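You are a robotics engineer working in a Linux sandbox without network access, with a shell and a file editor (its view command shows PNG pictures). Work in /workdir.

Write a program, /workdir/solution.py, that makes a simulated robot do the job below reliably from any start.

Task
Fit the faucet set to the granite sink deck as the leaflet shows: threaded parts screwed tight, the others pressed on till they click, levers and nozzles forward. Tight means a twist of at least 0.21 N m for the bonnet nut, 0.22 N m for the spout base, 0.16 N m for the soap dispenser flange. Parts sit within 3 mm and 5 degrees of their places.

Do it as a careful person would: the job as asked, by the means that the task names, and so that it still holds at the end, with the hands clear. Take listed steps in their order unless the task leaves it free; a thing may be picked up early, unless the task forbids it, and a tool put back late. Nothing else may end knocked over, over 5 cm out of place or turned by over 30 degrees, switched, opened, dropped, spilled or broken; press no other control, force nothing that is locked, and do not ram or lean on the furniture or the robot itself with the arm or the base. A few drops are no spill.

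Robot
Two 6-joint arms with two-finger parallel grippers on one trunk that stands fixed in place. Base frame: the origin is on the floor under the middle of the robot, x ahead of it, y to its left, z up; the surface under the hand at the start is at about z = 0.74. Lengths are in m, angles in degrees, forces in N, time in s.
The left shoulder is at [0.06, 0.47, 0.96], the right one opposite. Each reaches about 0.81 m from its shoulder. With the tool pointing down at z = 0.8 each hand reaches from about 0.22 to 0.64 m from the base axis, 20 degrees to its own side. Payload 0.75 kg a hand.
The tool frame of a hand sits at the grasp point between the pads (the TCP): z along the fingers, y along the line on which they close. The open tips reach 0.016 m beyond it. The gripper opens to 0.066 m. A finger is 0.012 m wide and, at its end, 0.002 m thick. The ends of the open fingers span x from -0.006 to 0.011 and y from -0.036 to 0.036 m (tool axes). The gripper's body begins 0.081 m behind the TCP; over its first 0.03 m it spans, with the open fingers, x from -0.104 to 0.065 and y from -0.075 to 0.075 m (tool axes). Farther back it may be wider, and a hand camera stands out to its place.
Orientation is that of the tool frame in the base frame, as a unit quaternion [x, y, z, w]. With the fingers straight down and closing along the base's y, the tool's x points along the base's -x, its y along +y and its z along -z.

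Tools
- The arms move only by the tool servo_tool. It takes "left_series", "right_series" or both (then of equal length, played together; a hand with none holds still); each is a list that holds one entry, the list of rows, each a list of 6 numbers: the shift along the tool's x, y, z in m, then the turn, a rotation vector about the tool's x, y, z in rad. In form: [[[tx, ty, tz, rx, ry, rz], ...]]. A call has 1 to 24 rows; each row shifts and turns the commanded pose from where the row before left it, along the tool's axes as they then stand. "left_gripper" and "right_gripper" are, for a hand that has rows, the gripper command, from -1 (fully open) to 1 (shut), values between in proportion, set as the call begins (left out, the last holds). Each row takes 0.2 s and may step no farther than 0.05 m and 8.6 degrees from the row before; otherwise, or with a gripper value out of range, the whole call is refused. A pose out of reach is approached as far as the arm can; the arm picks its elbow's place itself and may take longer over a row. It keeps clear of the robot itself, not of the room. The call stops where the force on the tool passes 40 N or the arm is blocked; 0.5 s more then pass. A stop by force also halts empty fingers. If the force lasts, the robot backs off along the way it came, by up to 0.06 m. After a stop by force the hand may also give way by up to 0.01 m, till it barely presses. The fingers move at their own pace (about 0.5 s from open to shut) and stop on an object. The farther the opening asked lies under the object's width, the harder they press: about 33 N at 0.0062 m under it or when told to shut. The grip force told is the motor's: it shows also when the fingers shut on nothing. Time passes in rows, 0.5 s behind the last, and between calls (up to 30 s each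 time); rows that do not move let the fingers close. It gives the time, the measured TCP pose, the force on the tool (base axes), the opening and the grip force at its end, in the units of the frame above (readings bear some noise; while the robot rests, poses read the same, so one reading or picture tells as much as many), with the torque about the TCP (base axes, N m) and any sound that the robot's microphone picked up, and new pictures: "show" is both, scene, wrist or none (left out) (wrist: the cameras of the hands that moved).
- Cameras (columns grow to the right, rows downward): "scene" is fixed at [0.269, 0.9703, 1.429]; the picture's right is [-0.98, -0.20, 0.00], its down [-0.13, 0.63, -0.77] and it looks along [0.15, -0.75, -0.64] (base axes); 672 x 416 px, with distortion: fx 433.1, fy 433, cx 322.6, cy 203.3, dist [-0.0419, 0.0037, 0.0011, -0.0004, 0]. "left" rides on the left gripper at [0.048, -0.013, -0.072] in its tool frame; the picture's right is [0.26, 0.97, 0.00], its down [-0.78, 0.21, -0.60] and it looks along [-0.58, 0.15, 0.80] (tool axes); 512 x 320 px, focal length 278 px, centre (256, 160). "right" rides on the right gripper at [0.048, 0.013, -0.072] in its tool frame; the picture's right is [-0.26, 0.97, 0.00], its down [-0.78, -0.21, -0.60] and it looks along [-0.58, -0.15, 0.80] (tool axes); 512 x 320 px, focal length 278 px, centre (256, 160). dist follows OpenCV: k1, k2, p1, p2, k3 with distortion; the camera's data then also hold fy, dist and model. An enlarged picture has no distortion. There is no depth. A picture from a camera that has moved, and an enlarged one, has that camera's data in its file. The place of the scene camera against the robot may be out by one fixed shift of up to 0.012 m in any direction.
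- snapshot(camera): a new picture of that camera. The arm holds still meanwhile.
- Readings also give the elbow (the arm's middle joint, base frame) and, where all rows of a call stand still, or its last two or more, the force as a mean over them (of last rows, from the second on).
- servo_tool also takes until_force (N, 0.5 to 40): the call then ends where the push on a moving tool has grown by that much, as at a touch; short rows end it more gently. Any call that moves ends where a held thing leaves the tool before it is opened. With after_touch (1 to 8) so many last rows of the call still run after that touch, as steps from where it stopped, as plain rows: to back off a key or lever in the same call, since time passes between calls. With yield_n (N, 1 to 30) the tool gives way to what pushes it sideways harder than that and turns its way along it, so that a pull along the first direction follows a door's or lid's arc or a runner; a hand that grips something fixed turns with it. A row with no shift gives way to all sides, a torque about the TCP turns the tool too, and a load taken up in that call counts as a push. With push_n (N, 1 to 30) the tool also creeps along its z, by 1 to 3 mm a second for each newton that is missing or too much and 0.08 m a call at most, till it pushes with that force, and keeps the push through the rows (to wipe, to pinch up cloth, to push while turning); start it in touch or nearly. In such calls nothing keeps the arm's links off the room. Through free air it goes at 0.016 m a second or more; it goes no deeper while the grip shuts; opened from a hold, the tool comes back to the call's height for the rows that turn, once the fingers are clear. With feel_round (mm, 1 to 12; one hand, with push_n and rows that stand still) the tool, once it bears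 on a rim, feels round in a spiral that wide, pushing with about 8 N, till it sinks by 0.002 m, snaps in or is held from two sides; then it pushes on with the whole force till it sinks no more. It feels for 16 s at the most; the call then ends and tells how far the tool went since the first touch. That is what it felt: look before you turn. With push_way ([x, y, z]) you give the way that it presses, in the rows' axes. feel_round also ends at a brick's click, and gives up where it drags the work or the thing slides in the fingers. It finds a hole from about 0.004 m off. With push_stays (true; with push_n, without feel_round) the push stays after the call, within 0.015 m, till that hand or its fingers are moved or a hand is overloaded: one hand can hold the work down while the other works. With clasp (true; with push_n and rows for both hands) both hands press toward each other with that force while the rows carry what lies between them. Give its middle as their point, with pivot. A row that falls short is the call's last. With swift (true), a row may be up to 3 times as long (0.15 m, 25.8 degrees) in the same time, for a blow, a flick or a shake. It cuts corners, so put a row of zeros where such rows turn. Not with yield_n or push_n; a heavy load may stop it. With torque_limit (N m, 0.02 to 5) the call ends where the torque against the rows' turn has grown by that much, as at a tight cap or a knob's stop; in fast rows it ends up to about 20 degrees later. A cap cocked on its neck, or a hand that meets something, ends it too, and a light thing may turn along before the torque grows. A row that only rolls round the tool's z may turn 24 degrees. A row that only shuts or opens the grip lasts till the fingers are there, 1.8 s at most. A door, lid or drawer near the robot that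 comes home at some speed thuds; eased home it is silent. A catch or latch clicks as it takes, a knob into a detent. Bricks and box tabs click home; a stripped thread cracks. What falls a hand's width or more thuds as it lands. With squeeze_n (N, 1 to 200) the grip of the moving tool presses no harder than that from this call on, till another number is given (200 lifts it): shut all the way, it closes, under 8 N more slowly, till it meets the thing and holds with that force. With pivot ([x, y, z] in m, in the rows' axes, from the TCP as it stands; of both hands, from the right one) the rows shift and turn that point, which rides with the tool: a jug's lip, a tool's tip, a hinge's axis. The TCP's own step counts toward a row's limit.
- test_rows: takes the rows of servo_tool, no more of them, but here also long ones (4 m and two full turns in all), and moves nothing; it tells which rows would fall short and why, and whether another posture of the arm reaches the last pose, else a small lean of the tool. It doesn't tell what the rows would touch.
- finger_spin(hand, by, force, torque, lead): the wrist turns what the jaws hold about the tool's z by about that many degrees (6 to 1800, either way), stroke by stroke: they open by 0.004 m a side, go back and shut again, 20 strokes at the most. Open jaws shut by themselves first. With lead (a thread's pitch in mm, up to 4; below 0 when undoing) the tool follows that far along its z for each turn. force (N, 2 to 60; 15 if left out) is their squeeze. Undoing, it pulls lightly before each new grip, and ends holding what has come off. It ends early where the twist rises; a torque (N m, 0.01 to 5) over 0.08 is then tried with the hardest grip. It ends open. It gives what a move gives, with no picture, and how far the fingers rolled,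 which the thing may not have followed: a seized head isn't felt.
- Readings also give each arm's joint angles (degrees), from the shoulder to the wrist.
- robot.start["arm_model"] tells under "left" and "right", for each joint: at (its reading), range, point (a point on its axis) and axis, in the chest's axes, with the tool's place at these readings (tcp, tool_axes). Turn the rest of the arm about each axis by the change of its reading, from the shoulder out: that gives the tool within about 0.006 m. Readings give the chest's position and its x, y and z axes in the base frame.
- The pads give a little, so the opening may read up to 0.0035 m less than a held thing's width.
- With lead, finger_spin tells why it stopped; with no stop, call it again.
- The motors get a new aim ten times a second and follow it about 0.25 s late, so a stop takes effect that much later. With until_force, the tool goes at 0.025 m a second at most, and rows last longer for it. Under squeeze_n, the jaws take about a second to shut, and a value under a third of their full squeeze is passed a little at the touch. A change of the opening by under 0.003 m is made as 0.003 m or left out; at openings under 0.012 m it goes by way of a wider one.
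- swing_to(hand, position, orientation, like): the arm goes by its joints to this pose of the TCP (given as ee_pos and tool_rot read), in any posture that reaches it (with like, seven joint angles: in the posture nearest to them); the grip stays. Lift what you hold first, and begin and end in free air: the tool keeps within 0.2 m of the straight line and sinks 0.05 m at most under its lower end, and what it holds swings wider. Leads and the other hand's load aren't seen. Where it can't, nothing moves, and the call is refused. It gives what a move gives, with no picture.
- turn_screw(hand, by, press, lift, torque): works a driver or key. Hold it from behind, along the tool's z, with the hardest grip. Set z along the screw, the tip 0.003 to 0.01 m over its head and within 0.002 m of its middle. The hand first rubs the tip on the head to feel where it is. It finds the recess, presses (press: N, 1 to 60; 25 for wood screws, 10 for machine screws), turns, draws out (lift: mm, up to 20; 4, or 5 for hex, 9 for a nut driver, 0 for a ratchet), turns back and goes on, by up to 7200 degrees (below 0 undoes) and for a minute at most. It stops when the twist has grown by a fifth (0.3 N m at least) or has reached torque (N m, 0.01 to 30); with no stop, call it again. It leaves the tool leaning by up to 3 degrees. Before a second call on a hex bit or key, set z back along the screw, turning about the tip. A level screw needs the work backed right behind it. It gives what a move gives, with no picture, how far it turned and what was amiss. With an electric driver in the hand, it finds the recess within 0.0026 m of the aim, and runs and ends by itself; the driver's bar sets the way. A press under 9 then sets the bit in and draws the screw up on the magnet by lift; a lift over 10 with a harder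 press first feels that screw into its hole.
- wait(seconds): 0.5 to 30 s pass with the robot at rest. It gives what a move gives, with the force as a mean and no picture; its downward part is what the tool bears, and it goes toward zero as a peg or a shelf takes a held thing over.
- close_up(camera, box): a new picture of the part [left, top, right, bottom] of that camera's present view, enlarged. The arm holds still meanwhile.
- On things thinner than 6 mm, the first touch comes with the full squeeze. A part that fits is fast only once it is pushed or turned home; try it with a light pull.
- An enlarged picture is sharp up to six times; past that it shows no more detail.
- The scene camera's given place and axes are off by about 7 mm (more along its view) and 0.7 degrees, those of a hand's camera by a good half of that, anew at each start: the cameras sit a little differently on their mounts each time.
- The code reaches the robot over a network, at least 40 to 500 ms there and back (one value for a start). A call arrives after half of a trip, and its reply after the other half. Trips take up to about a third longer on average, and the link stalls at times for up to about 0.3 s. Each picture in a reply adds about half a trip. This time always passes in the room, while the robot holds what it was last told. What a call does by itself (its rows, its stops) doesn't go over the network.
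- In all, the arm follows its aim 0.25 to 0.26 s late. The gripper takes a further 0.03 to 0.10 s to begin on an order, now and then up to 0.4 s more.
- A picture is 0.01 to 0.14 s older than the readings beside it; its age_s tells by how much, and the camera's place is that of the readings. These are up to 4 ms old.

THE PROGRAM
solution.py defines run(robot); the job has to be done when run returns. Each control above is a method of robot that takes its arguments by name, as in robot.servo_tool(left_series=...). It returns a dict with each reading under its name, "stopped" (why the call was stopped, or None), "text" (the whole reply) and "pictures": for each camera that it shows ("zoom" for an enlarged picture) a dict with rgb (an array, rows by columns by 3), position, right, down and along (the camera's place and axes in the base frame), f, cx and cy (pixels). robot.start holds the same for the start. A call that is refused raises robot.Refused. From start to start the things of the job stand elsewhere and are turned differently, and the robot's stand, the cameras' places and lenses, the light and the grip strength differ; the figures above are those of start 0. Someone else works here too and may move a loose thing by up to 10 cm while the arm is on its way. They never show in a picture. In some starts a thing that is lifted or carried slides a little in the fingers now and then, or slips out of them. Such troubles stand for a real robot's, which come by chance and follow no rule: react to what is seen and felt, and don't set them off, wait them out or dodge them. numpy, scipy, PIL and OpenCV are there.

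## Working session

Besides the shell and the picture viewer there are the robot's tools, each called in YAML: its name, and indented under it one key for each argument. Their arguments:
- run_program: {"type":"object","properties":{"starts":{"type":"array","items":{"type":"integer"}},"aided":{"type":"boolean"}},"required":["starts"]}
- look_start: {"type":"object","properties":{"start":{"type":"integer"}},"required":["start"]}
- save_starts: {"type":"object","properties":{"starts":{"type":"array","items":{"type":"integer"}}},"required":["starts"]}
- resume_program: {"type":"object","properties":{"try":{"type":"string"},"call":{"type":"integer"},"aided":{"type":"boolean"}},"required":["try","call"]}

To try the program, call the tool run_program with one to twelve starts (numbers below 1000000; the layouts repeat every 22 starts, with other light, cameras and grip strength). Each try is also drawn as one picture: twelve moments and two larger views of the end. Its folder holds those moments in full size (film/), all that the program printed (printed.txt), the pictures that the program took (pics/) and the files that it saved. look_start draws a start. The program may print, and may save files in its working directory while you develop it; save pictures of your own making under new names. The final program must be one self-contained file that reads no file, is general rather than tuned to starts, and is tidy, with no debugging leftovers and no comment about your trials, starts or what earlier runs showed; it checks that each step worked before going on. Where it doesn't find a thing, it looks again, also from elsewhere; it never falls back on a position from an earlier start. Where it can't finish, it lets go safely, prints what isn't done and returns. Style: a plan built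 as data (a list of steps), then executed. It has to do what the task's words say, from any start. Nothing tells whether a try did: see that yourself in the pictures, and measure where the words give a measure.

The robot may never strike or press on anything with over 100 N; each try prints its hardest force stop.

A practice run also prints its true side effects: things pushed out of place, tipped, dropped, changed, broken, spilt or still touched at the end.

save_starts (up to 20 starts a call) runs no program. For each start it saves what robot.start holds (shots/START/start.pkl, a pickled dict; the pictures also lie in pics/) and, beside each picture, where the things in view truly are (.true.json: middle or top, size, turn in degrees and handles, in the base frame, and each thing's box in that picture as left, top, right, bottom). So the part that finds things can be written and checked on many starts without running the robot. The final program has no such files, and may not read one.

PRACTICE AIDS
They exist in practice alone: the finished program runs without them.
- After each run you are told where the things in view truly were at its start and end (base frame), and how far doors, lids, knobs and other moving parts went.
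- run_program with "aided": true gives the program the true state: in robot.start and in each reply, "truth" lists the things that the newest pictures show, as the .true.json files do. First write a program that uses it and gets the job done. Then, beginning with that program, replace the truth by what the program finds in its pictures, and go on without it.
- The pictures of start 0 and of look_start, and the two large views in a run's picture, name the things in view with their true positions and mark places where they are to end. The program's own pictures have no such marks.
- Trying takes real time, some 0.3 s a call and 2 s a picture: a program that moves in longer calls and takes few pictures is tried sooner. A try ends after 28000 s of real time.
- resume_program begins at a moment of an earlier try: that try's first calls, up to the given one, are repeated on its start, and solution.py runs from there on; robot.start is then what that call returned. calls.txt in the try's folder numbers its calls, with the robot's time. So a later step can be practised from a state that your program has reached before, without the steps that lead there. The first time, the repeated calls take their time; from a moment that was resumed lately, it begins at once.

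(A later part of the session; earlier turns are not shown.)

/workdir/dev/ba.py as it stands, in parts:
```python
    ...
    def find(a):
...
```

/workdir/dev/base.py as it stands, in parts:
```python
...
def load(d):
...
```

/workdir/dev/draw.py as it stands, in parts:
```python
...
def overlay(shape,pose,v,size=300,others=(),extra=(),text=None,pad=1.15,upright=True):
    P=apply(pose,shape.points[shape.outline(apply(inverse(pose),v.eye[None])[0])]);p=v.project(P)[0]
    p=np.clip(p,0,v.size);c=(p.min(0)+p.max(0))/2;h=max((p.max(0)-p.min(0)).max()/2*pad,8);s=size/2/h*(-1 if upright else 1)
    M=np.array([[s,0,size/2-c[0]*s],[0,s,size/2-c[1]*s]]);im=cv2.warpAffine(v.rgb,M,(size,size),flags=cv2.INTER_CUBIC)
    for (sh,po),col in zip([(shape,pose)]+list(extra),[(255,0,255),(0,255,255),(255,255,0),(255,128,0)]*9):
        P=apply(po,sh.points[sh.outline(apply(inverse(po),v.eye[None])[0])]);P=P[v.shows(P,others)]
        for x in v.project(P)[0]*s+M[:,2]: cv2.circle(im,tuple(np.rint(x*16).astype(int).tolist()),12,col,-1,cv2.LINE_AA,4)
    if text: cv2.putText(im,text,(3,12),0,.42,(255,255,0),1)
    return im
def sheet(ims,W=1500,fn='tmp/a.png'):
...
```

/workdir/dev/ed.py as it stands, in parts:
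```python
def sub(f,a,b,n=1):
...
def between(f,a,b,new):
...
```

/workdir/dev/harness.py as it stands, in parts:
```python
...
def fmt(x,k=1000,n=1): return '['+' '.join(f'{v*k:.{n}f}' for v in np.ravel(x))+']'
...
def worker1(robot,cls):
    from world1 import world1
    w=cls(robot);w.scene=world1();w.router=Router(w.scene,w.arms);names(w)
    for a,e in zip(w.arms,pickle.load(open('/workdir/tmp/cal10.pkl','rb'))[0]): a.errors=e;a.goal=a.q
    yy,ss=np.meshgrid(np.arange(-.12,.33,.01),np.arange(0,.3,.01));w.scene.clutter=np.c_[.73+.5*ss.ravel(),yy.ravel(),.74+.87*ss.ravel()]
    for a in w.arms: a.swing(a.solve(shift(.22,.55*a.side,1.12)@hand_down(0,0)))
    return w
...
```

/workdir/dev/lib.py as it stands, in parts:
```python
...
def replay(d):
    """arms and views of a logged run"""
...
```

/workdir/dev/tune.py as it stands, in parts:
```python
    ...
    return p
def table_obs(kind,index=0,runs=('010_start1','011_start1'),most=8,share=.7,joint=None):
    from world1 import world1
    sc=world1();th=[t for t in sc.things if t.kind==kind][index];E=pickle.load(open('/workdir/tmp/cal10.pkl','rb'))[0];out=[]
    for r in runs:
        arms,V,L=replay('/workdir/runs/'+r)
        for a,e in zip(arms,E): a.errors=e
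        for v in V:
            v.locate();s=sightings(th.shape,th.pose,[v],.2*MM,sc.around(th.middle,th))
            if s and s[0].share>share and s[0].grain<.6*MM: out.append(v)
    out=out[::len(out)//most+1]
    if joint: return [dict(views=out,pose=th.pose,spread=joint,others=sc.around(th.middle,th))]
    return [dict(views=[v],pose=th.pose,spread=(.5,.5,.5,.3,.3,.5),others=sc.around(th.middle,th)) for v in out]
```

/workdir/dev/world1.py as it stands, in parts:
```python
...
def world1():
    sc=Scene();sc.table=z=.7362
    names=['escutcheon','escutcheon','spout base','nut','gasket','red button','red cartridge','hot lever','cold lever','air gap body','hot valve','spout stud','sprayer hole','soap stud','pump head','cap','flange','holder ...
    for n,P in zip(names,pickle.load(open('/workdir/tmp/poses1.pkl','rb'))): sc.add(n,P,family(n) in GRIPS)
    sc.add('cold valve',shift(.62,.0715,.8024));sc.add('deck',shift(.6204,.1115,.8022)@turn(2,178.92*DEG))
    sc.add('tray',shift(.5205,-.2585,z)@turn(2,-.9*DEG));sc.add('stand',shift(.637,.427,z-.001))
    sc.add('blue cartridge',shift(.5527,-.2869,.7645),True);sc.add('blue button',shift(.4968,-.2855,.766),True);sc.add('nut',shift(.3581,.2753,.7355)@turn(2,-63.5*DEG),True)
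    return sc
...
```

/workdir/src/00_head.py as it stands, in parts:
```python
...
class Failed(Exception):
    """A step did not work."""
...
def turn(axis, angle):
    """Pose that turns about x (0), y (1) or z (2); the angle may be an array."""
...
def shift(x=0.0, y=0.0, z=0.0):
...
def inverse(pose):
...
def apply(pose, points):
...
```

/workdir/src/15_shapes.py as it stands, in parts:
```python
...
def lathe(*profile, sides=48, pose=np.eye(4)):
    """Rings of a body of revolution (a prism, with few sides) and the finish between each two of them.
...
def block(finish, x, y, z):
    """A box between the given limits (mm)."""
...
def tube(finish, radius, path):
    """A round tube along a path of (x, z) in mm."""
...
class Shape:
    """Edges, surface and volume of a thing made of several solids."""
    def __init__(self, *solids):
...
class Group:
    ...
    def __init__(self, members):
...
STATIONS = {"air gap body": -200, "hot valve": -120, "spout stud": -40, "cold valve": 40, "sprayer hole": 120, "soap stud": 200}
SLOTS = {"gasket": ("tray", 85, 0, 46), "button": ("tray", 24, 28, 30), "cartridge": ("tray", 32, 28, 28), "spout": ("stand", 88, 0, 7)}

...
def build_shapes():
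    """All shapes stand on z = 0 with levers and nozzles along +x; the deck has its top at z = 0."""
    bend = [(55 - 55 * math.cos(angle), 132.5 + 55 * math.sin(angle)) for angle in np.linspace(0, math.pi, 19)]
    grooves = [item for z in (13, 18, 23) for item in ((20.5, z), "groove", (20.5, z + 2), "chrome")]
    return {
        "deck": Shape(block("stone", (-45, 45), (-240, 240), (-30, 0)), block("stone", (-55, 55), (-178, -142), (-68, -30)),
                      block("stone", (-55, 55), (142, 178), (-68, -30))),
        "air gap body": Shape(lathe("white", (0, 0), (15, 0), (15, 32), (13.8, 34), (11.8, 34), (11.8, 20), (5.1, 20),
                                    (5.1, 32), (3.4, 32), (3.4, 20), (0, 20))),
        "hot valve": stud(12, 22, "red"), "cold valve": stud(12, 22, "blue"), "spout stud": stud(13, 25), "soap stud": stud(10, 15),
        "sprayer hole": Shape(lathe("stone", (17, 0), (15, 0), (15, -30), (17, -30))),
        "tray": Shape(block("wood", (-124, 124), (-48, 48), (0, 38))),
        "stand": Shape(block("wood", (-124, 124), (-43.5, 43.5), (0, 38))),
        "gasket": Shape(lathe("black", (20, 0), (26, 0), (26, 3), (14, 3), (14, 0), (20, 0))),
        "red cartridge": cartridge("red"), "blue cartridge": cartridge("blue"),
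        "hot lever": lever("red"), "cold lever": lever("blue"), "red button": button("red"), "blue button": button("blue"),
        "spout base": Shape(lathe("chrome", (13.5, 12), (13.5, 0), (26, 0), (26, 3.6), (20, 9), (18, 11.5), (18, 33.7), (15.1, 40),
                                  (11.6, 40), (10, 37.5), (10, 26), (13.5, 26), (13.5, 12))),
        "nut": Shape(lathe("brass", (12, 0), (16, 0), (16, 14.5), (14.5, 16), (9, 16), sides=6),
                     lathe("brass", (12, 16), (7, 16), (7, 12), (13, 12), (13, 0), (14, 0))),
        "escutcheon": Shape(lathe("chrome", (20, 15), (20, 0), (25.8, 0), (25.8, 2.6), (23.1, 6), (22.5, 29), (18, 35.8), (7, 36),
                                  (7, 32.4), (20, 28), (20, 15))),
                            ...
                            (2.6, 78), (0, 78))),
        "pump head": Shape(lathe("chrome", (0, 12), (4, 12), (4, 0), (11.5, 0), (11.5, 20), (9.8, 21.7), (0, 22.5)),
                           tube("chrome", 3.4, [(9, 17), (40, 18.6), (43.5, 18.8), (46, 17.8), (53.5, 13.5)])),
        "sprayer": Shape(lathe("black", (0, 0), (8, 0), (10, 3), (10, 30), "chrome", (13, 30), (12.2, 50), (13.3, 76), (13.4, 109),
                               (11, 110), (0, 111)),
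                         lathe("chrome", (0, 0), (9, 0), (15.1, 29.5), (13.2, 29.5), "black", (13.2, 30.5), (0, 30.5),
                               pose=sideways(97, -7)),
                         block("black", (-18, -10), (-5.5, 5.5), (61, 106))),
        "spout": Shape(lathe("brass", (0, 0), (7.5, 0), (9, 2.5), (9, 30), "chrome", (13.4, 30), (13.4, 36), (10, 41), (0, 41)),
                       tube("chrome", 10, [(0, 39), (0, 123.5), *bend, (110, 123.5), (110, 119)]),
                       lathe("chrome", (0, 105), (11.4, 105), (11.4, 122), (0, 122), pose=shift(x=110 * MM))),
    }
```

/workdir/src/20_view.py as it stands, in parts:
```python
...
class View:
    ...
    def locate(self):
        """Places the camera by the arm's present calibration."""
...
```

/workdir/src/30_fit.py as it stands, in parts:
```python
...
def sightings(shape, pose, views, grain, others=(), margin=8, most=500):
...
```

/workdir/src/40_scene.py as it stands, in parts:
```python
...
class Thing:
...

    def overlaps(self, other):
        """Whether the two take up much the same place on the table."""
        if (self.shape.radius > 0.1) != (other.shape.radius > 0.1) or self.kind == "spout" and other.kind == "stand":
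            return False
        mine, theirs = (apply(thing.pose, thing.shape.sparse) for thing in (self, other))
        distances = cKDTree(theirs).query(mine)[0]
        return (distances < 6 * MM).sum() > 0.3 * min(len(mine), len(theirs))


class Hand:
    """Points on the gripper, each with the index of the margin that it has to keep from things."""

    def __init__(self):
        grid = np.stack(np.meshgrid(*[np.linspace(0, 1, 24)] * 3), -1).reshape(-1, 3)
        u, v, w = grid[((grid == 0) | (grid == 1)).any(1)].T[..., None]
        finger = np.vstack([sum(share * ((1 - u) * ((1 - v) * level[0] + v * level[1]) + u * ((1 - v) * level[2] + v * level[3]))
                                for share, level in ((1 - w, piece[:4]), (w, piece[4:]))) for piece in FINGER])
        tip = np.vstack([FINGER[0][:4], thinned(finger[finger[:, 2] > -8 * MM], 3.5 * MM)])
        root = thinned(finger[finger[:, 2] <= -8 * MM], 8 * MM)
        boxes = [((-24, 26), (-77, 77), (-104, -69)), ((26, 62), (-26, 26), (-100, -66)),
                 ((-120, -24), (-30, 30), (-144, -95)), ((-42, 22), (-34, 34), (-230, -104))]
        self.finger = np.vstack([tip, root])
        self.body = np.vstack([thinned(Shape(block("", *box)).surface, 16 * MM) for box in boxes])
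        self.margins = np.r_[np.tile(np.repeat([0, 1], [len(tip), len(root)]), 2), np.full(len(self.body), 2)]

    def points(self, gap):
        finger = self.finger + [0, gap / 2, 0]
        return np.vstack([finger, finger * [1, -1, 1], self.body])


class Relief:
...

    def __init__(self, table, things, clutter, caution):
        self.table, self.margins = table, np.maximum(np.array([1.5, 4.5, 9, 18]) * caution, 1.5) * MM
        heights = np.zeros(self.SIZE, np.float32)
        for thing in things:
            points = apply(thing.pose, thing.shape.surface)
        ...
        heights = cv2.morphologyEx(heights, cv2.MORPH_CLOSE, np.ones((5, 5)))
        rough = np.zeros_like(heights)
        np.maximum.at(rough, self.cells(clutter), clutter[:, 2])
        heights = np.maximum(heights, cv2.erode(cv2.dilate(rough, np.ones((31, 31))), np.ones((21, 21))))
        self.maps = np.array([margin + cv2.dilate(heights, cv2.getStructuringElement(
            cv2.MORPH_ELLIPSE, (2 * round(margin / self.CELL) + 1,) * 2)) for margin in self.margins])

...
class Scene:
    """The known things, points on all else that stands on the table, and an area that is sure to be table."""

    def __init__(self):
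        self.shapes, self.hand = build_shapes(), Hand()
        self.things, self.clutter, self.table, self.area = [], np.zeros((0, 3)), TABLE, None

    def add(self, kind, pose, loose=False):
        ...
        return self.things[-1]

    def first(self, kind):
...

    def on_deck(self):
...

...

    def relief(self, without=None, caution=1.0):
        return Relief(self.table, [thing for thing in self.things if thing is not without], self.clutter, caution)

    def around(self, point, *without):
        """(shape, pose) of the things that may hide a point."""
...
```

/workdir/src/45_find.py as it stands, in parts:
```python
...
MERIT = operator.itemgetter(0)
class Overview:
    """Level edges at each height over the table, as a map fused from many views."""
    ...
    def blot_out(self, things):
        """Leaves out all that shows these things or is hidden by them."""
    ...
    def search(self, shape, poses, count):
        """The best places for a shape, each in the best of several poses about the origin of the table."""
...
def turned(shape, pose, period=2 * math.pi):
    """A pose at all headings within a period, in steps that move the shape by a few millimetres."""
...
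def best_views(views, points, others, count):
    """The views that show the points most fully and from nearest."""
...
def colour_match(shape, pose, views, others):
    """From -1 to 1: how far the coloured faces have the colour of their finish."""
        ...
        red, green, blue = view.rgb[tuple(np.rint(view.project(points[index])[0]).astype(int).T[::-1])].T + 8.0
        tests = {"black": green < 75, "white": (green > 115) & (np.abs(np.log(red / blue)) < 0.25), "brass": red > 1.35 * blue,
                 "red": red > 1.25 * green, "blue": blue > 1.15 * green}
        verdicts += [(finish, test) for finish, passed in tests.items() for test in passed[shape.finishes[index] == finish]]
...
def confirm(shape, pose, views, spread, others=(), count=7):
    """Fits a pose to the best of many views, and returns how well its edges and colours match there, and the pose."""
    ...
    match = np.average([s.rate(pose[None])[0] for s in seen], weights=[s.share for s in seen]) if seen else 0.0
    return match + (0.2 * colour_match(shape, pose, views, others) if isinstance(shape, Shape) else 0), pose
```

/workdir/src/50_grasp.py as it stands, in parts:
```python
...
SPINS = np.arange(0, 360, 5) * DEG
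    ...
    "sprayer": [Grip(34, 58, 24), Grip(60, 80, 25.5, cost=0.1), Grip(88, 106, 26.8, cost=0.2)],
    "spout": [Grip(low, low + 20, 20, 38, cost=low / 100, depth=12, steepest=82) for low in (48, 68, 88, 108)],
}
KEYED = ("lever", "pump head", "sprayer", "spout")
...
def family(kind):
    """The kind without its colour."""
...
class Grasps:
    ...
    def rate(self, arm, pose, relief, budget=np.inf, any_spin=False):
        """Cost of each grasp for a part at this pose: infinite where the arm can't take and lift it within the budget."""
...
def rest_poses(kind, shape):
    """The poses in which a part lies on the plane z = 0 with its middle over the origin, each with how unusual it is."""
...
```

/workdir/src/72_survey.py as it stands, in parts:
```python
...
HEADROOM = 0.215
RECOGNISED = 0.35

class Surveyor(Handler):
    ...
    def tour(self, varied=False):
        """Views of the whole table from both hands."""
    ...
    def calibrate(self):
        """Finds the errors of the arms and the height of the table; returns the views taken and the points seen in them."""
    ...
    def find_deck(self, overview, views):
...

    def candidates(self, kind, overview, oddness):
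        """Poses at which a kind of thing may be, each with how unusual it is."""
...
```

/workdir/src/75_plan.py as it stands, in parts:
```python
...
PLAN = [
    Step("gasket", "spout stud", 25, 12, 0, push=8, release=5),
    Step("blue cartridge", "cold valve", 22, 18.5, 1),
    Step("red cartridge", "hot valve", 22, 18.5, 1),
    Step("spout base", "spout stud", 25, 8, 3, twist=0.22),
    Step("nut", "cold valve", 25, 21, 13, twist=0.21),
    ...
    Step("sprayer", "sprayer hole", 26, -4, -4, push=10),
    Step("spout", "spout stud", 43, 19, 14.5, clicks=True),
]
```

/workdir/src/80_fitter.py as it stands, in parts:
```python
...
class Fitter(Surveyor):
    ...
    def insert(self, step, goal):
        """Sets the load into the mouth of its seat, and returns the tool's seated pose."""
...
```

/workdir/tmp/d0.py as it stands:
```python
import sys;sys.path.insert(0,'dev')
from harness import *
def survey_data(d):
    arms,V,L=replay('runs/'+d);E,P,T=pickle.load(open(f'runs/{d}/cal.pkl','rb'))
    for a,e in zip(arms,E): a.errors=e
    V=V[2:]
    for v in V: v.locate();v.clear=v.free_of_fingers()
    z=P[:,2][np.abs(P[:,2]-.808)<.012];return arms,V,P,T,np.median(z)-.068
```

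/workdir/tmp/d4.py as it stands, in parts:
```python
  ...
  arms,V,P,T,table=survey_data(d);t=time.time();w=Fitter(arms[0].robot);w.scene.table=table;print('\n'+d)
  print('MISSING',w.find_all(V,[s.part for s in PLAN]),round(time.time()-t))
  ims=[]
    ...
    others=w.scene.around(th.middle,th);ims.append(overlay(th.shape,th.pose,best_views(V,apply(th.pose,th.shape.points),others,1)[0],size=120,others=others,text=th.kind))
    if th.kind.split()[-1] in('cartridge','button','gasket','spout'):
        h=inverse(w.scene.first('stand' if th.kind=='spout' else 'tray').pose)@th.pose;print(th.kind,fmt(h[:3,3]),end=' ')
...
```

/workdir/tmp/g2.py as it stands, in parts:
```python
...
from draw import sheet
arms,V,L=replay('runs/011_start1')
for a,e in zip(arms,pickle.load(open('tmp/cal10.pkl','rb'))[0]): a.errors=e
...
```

View /workdir/tmp/a.png

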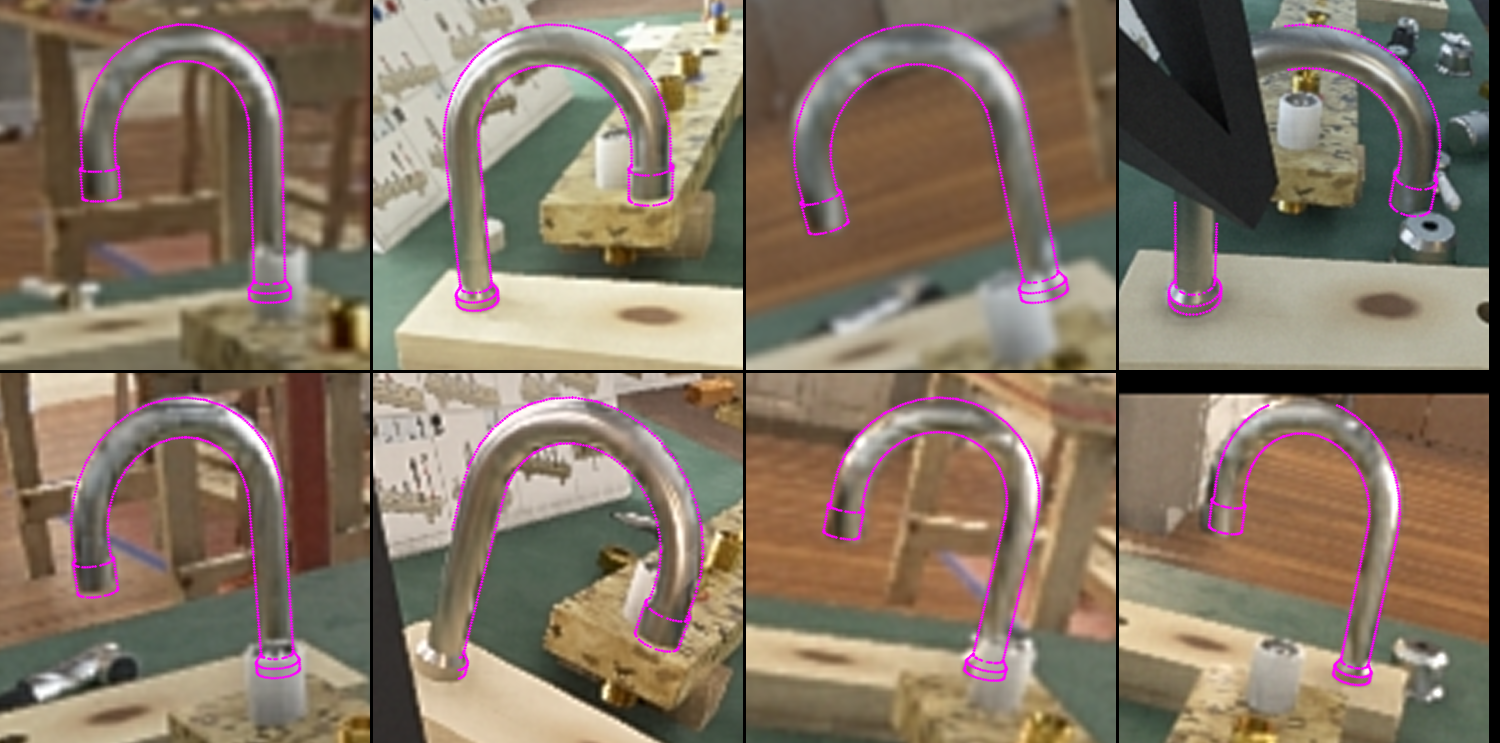

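```bash
cd /workdir && grep -E "TRUTH|CHECK|pressed|tool says|ENTERED|snap|fit spout" runs/030_start1/out.txt | cut -c1-250; python - <<'EOF'
import sys;sys.path.insert(0,'dev')
from lib import *
L=load('runs/030_start1');last=None
for n,k,r in L:
    if n!='note':
        for t in r.get('truth',[]):
            if 'goose' in t['name'] or 'spout base' in t['name']:
                s=(t['name'],t['centre'],t['foot_top_z'],t['tilt'])
                if 'goose' in t['name'] and s!=last: print(s);last=s
                b=s if 'base' in t['name'] else None
                if b: B=b
print(B)
EOF
ls runs/030_start1
```

```text
   fit spout 3.5 score 0.47 moved [-1.9 -0.9 -1.7] turned [0.4 -0.9 1.5] -> [722.0 431.6 743.5]
   fit spout 1.2 score 0.61 moved [0.6 1.0 0.4] turned [-0.2 -0.6 0.8] -> [105.2 2.2 66.9]
   fit spout 3.5 score 0.53 moved [0.8 1.1 2.5] turned [-0.6 0.5 2.1] -> [105.7 4.5 67.2]
   fit spout 1.2 score 0.68 moved [0.0 0.2 1.2] turned [-0.1 -0.2 0.4] -> [104.6 3.1 68.2]
   fit spout 3.5 score 0.69 moved [2.3 0.2 3.3] turned [-0.3 1.0 -0.0] -> [108.7 2.7 68.8]
ENTERED at [10.0]
1052 t2392 l n3  at [620.2 154.8 943.1] err [2.0 0.8 1.6] [0.8 -0.5 0.2] F[7 -1 21] T[0.01 -0.02 -0.14] gap 19.4 push 19 heard: snap
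pressed to 0.9044371633427639
tool says seat 14.5114086114002
   fit spout 0.4 score 0.58 moved [0.4 2.0 2.3] turned [-0.8 0.2 -0.6] -> [621.9 150.6 819.5]
CHECK seat 15.1 yaw -0.5 [([0.627, 0.146, 0.809], [0.808, 0.811], -18.0, 0), ([0.627, 0.146, 0.831], [0.811, 0.851], 139.0, 0), ([0.573, 0.148, 0.923], [0.822, 1.024], -91.0, 0)]
TRUTH [([0.627, 0.146, 0.809], [0.808, 0.811], -18.0, 0), ([0.627, 0.146, 0.831], [0.811, 0.851], 139.0, 0), ([0.573, 0.148, 0.923], [0.822, 1.024], -91.0, 0)]
('gooseneck spout', [0.676, 0.423, 0.848], [0.745, 0.951], 1)
('gooseneck spout', [0.677, 0.423, 0.848], [0.747, 0.95], 1)
('gooseneck spout', [0.675, 0.423, 0.885], [0.782, 0.988], 2)
('gooseneck spout', [0.571, 0.147, 0.963], [0.861, 1.066], 1)
('gooseneck spout', [0.571, 0.147, 0.963], [0.86, 1.065], 1)
('gooseneck spout', [0.57, 0.148, 0.959], [0.858, 1.061], 1)
('gooseneck spout', [0.571, 0.147, 0.955], [0.854, 1.057], 1)
('gooseneck spout', [0.572, 0.146, 0.952], [0.851, 1.054], 1)
('gooseneck spout', [0.572, 0.146, 0.948], [0.847, 1.05], 1)
('gooseneck spout', [0.573, 0.146, 0.946], [0.844, 1.048], 1)
('gooseneck spout', [0.572, 0.147, 0.937], [0.836, 1.039], 0)
('gooseneck spout', [0.571, 0.147, 0.93], [0.828, 1.032], 1)
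('gooseneck spout', [0.572, 0.147, 0.923], [0.821, 1.025], 1)
('gooseneck spout', [0.572, 0.146, 0.923], [0.821, 1.025], 1)
('gooseneck spout', [0.573, 0.148, 0.923], [0.822, 1.024], 0)
('spout base', [0.627, 0.146, 0.831], [0.811, 0.851], 0)
calls.txt
film
film.png
log.pkl
out.txt
pics
printed.txt
sheet00.jpg
snap_19.pkl
solution.py
```

```bash
cd /workdir && cat > tmp/d6.py <<'EOF'
from d0 import *
S=build_shapes();ims=[]
arms,V,L=replay('runs/030_start1')
for a,e in zip(arms,pickle.load(open('tmp/cal10.pkl','rb'))[0]): a.errors=e
for v in V[2:]:
    v.locate();ims.append(cv2.resize(v.rgb[::-1,::-1],(480,300),interpolation=cv2.INTER_AREA))
for d in('011_start1','010_start1'):
  arms,V,L=replay('runs/'+d)
  for a,e in zip(arms,pickle.load(open('tmp/cal10.pkl','rb'))[0]): a.errors=e
  W=[v for v in V if v.zoom and v.tag and 'spout' in str(v.tag[0]) and 'base' not in str(v.tag[0]) and 'gask' not in str(v.tag[0])]
  for v in W: v.locate()
  P=pickle.load(open('tmp/poses1.pkl','rb'))[-1];P,s=locate(S['spout'],P,W,(2,2,2,1,1,2));print(d,len(W),fmt(P[:3,3]),s)
  for v in W[:4]: ims.append(overlay(S['spout'],P,v,size=490))
sheet(ims[-15:])
EOF
python tmp/d6.py
```

```text
011_start1 7 [723.1 430.4 744.8] 0.49667507352058743
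010_start1 3 [722.6 430.3 743.3] 0.5149323109520738
```

View /workdir/tmp/a.png

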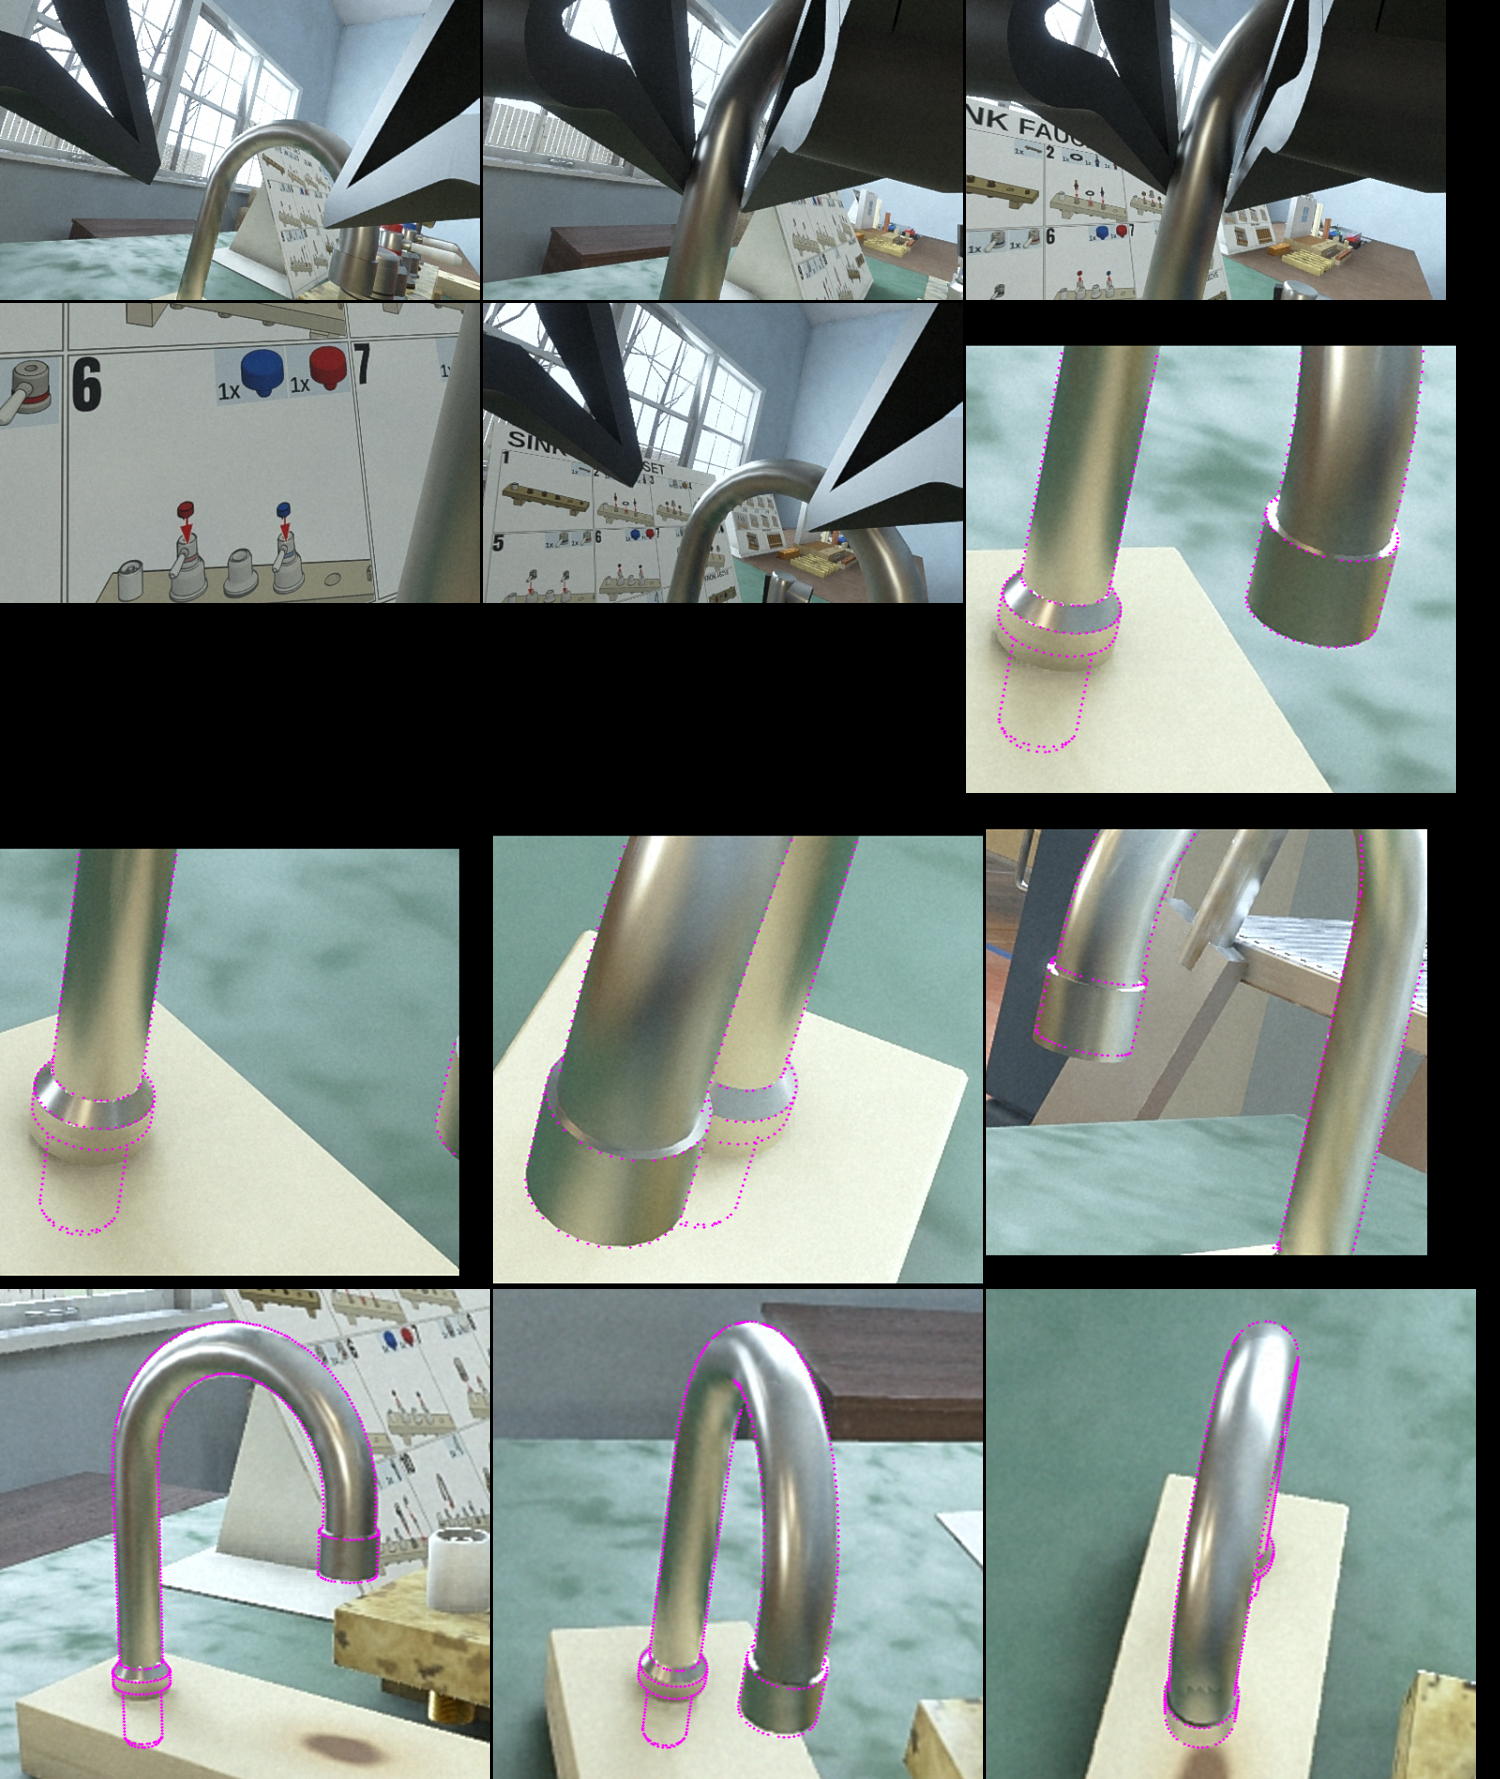

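```bash
cd /workdir && python - <<'EOF'
import sys;sys.path.insert(0,'dev')
from ed import *
sub('src/15_shapes.py','132.5 + 55','136 + 55')
between('src/15_shapes.py','        "spout": Shape(','    }','''        "spout": Shape(lathe("brass", (0, 0), (7.5, 0), (9, 2.5), (9, 30.5), "chrome", (13.4, 30.5), (13.4, 39.5), (10, 44.5), (0, 44.5)),
                       tube("chrome", 10, [(0, 42), (0, 127), *bend, (110, 127), (110, 123)]),
                       lathe("chrome", (0, 108.2), (11.4, 108.2), (11.4, 125.5), (0, 125.5), pose=shift(x=110 * MM))),
''')
sub('src/15_shapes.py','"spout": ("stand", 88, 0, 7)','"spout": ("stand", 85, 0, 7)')
sub('src/15_shapes.py','"gasket": ("tray", 85, 0, 46), "button": ("tray", 24, 28, 30), "cartridge": ("tray", 32, 28, 28)','"gasket": ("tray", 84.5, 0, 45), "button": ("tray", 23.5, 28, 29.5), "cartridge": ("tray", 32.5, 28, 28.3)')
sub('src/15_shapes.py','''        "gasket": Shape(''','''        "leaflet": Shape(block("white", (0, 300), (-225, 225), (-6, 0))),
        "gasket": Shape(''')
sub('src/75_plan.py','43, 19, 14.5,','43, 19, 14,')
sub('src/50_grasp.py','for low in (48, 68, 88, 108)]','for low in (52, 72, 92, 112)]')
between('src/40_scene.py','        rough = np.zeros_like','        self.maps =','')
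sub('src/40_scene.py','def __init__(self, table, things, clutter, caution):','def __init__(self, table, things, caution):')
sub('src/40_scene.py','if thing is not without], self.clutter, caution)','if thing is not without], caution)')
sub('src/40_scene.py','''The known things, points on all else that stands on the table, and an area''','''The things on the table, its height, and points that span an area''')
sub('src/40_scene.py','self.things, self.clutter, self.table, self.area = [], np.zeros((0, 3)), TABLE, None','self.things, self.table, self.area = [], TABLE, None')
between('src/40_scene.py','    def overlaps','class Hand','''    def overlaps(self, other):
        """Whether much of one of the two lies in the same space as the other."""
        mine, theirs = (apply(thing.pose, thing.shape.sparse) for thing in (self, other))
        reach, share = (20 * MM, 0.1) if other.kind == "leaflet" else (6 * MM, 0.3)
        return (cKDTree(theirs).query(mine)[0] < reach).sum() > share * min(len(mine), len(theirs))


''')
sub('src/45_find.py','''    return match + (0.2 * colour_match(shape, pose, views, others) if isinstance(shape, Shape) else 0), pose''','''    return match * (1 + 0.35 * colour_match(shape, pose, views, others) if isinstance(shape, Shape) else 1), pose''')
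sub('src/45_find.py','''(np.abs(np.log(red / blue)) < 0.25), "brass": red > 1.35 * blue,
                 "red": red > 1.25 * green''','''(np.abs(np.log(red / blue)) < 0.45), "brass": red > 1.55 * blue,
                 "red": red > 1.3 * green''')
sub('src/72_survey.py','RECOGNISED = 0.35','RECOGNISED = 0.27')
between('src/72_survey.py','    def candidates(',None,'''    def find_leaflet(self, points):
        """Puts a board through the feature points that rise behind the deck."""
        offsets = points - self.scene.first("deck").middle
        points = near = points[(np.abs(offsets - [0.25, 0, 0.13]) < [0.19, 0.4, 0.15]).all(1)]
        for limit in (0.05, 0.02, 0.008, 0.004):
            if len(near) < 20:
                return
            middle = near.mean(0)
            normal = np.linalg.svd(near - middle, full_matrices=False)[2][2]
            near = points[np.abs((points - middle) @ normal) < limit]
        normal *= np.sign(normal[2])
        pose = shift(*middle) @ turn(2, math.atan2(-normal[1], -normal[0])) @ turn(1, -math.acos(normal[2]))
        across = np.percentile(apply(inverse(pose), near)[:, 1], [3, 97]).mean()
        self.scene.add("leaflet", pose @ shift((self.scene.table - middle[2]) / pose[2, 0], across), loose=True)

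    def candidates(self, kind, overview, oddness):
        """Poses at which a kind of thing may be, each with how unusual it is."""
        shape, found = self.scene.shapes[kind], []
        if kind in ("tray", "stand"):
            return [(pose, 0) for pose in overview.search(shape, turned(shape, np.eye(4), math.pi), 3)]
        if family(kind) in SLOTS:
            holder, x, y, z = SLOTS[family(kind)]
            slots = [thing.pose @ turn(2, end) @ shift(-x * MM, side * MM, z * MM) for thing in self.scene.things if thing.kind == holder
                     for end in (0, math.pi) for side in {y, -y}]
            found = [(slot @ turn(2, yaw * DEG), 0) for slot in slots for yaw in (range(-48, 49, 6) if kind == "spout" else [0])]
        for rest, odd in rest_poses(kind, shape) if oddness or not found else ():
            if odd <= oddness:
                period = 2 * math.pi if family(kind) in KEYED or abs(rest[2, 2]) < 0.99 else math.pi / 3 if kind == "nut" else 0
                found += [(pose, odd) for pose in overview.search(shape, turned(shape, rest, period), 5)]
        return found

    def recognise(self, wanted, views, offers):
        """Adds the wanted kinds to the scene at the offered (kind, pose, oddness) that match best; returns those still wanted."""
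        scene, rated = self.scene, []
        for kind, pose, oddness in offers:
            shape = scene.shapes[kind]
            others = scene.around(apply(pose, shape.middle[None])[0])
            lean = 0.05 if pose[2, 2] > 0.999 and kind != "spout" else 1.5
            fits = [confirm(shape, pose, views, (2.5, 2.5, 1, lean, lean, 4), others)]
            if kind == "sprayer" and fits[0][0] > 0.17:
                fits += [confirm(shape, rolled, views, (3, 3, 1, 6, 6, 4), others) for rolled in fits[0][1] @ turn(2, SPINS[::6])]
            merit, pose = max(fits, key=MERIT)
            rated.append((merit - 0.03 * oddness, Thing(kind, shape, pose, True)))
        wanted = list(wanted)
        for merit, thing in sorted(rated, key=MERIT, reverse=True):
            holder = SLOTS.get(family(thing.kind), [None])[0]
            if merit > RECOGNISED and thing.kind in wanted and not any(thing.overlaps(other) for other in scene.things if other.kind != holder):
                wanted.remove(thing.kind)
                scene.things.append(thing)
                thing.merit = merit
        return wanted

    def find_all(self, views, parts, points=None):
        """Finds the deck, the tray, the stand and the parts anew; returns the kinds that it could not find."""
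        scene, overview = self.scene, Overview(views, self.scene.table)
        earlier = [thing for thing in scene.things if thing.loose and thing.kind != "leaflet"]
        scene.things = [thing for thing in scene.things if thing not in earlier]
        self.find_deck(overview, views)
        if points is not None:
            self.find_leaflet(points)
        self.recognise(["tray", "stand"], views, [(kind, *offer) for kind in ("tray", "stand") for offer in self.candidates(kind, overview, 0)])
        overview.blot_out([thing for thing in scene.things if thing.shape.radius > 0.1])
        parts = self.recognise(parts, views, [(thing.kind, thing.pose, 0) for thing in earlier if thing.kind in parts])
        for oddness in (1,) if earlier else (0, 1):
            parts = self.recognise(parts, views, [(kind, *offer) for kind in sorted(set(parts)) for offer in self.candidates(kind, overview, oddness)])
        return parts

    def survey(self, parts):
        """Looks over the table, and again from other places while any of the parts is missing."""
        scene = self.scene
        views, points = (self.tour(), None) if scene.things else self.calibrate()
        missing = self.find_all(views, parts, points)
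        for _ in range(2):
            if missing:
                views += self.tour()
                missing = self.find_all(views, parts)
        if missing:
            raise Failed("not found: " + ", ".join(missing))
        if scene.area is None:
            scene.area = np.vstack([apply(thing.pose, thing.shape.sparse)[:, :2] for thing in scene.things if thing.kind != "sprayer"])
''')
sub('tmp/d4.py',"print('MISSING',w.find_all(V,[s.part for s in PLAN]),round(time.time()-t))","print('MISSING',w.find_all(V,[s.part for s in PLAN],P),round(time.time()-t),' '.join(f'{x.kind} {x.merit:.2f};' for x in w.scene.things[8:]))")
sub('tmp/d4.py',"""    if th.kind.split()[-1] in('cartridge','button','gasket','spout'):""","""    if th.kind in('spout',):""")
sub('tmp/d4.py',"  sheet(","  pickle.dump((w.scene.table,[(t.kind,t.pose,t.loose) for t in w.scene.things]),open(f'runs/{d}/things.pkl','wb'))\n  sheet(")
EOF
export OMP_NUM_THREADS=1 OPENBLAS_NUM_THREADS=1; python tmp/d4.py 031_start{0,6,2,5} > tmp/o1.txt 2>&1 & python tmp/d4.py 031_start{9,17,11,13} > tmp/o2.txt 2>&1; wait; cat tmp/o1.txt tmp/o2.txt
```

```text
031_start0
MISSING [] 40 tray 0.81; stand 0.79; cap 1.19; red button 1.04; blue button 0.99; nut 0.85; nut 0.84; cold lever 0.81; hot lever 0.80; gasket 0.77; red cartridge 0.74; pump 0.69; holder 0.66; flange 0.65; blue cartridge 0.65; pump head 0.64; escutcheon 0.64; spout base 0.59; escutcheon 0.56; sprayer 0.50; spout 0.49; cover 0.45;
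spout [86.1 0.6 8.0] [611.2 186.1 810.1] 1.326848405159533

031_start6
MISSING [] 44 tray 0.84; stand 0.84; cap 1.19; red button 1.04; blue button 1.00; gasket 0.87; nut 0.84; nut 0.79; hot lever 0.76; cold lever 0.76; holder 0.72; pump 0.70; red cartridge 0.68; pump head 0.65; spout base 0.64; blue cartridge 0.63; escutcheon 0.61; flange 0.59; escutcheon 0.57; sprayer 0.57; spout 0.53; cover 0.50;
spout [-86.2 0.0 7.7] [506.9 16.5 807.2] -179.83571815299302

031_start2
MISSING [] 42 stand 0.84; tray 0.81; blue button 0.86; red button 0.85; nut 0.84; cap 0.84; nut 0.79; holder 0.78; cold lever 0.75; gasket 0.73; hot lever 0.73; pump head 0.65; escutcheon 0.65; spout base 0.65; escutcheon 0.62; flange 0.57; sprayer 0.52; spout 0.51; red cartridge 0.46; cover 0.44; blue cartridge 0.42; pump 0.33;
spout [86.0 0.0 7.7] [557.7 9.6 809.3] -179.40164946788457

031_start5
MISSING [] 43 stand 0.82; tray 0.77; cap 1.12; red button 1.07; blue button 1.00; cold lever 0.77; hot lever 0.76; holder 0.75; nut 0.74; nut 0.73; pump 0.72; gasket 0.70; flange 0.65; blue cartridge 0.62; pump head 0.61; escutcheon 0.60; spout 0.60; escutcheon 0.58; sprayer 0.57; red cartridge 0.57; spout base 0.53; cover 0.39;
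spout [86.1 -0.6 7.9] [504.7 8.6 811.2] 179.02782904248642
313.504

031_start9
MISSING [] 39 tray 0.82; stand 0.78; cap 1.14; red button 1.06; blue button 1.03; nut 0.90; gasket 0.88; holder 0.85; nut 0.83; cold lever 0.82; hot lever 0.79; blue cartridge 0.67; spout base 0.66; red cartridge 0.66; escutcheon 0.64; flange 0.64; pump head 0.62; escutcheon 0.55; sprayer 0.54; spout 0.47; pump 0.44; cover 0.42;
spout [-85.6 -0.6 8.0] [606.8 64.8 809.6] 179.89025240853354

031_start17
MISSING [] 42 tray 0.84; stand 0.73; cap 1.00; blue button 1.00; red button 0.92; nut 0.82; nut 0.78; pump 0.73; holder 0.72; cold lever 0.71; blue cartridge 0.69; red cartridge 0.68; hot lever 0.66; gasket 0.63; pump head 0.62; escutcheon 0.61; escutcheon 0.61; flange 0.58; spout base 0.58; spout 0.53; sprayer 0.43; cover 0.42;
spout [86.0 -0.2 7.7] [507.6 67.6 811.3] -179.65475701946664

031_start11
MISSING [] 43 tray 0.87; stand 0.81; cap 1.26; red button 1.02; blue button 0.96; nut 0.80; holder 0.78; cold lever 0.75; pump 0.75; hot lever 0.74; nut 0.70; red cartridge 0.70; blue cartridge 0.67; gasket 0.63; escutcheon 0.58; spout base 0.57; escutcheon 0.55; flange 0.54; pump head 0.53; spout 0.50; cover 0.35; sprayer 0.30;
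spout [-86.1 -0.3 7.8] [499.4 210.0 807.1] 177.25708301943294

031_start13
MISSING [] 42 stand 0.78; tray 0.78; cap 1.05; nut 0.83; blue button 0.83; nut 0.80; hot lever 0.79; red button 0.76; cold lever 0.75; flange 0.68; escutcheon 0.68; holder 0.67; spout base 0.65; pump head 0.64; escutcheon 0.61; gasket 0.50; sprayer 0.49; red cartridge 0.48; spout 0.47; cover 0.46; blue cartridge 0.43; pump 0.31;
spout [86.0 0.1 7.7] [619.3 89.9 805.6] -178.4812036316291
316.272
```

```bash
cd /workdir && cat > tmp/d7.py <<'EOF'
from d0 import *
ims=[];S=build_shapes()
for a in sys.argv[1:]:
  d,kind=a.split(':');arms,V,P,T,table=survey_data(d);tb,TH=pickle.load(open(f'runs/{d}/things.pkl','rb'));sc=Scene()
  for t in TH: sc.add(*t)
  th=sc.first(kind);ot=sc.around(th.middle,th);W=best_views(V,apply(th.pose,th.shape.points),ot,7)
  for v in W:
    s=sightings(th.shape,th.pose,[v],.8*MM,ot)
    im=overlay(th.shape,th.pose,v,size=210,others=ot,text=f'{v.arm.name[0]} {np.linalg.norm(v.eye-th.middle):.2f} {s[0].rate(th.pose[None])[0] if s else 0:.2f} {colour_match(th.shape,th.pose,[v],ot):.1f}');ims.append(im)
sheet(ims)
EOF
sed -i 's/tuple(np.rint(x\*16).astype(int).tolist()),12,col/tuple(np.rint(x*16).astype(int).tolist()),7,col/; s/for x in v.project(P)\[0\]\*s+M\[:,2\]:/for x in (v.project(P)[0]*s+M[:,2])[::2]:/' dev/draw.py
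python tmp/d7.py 031_start11:sprayer 031_start11:cover 031_start2:pump 031_start13:pump "031_start2:blue cartridge"
```

```text
(no output)
```

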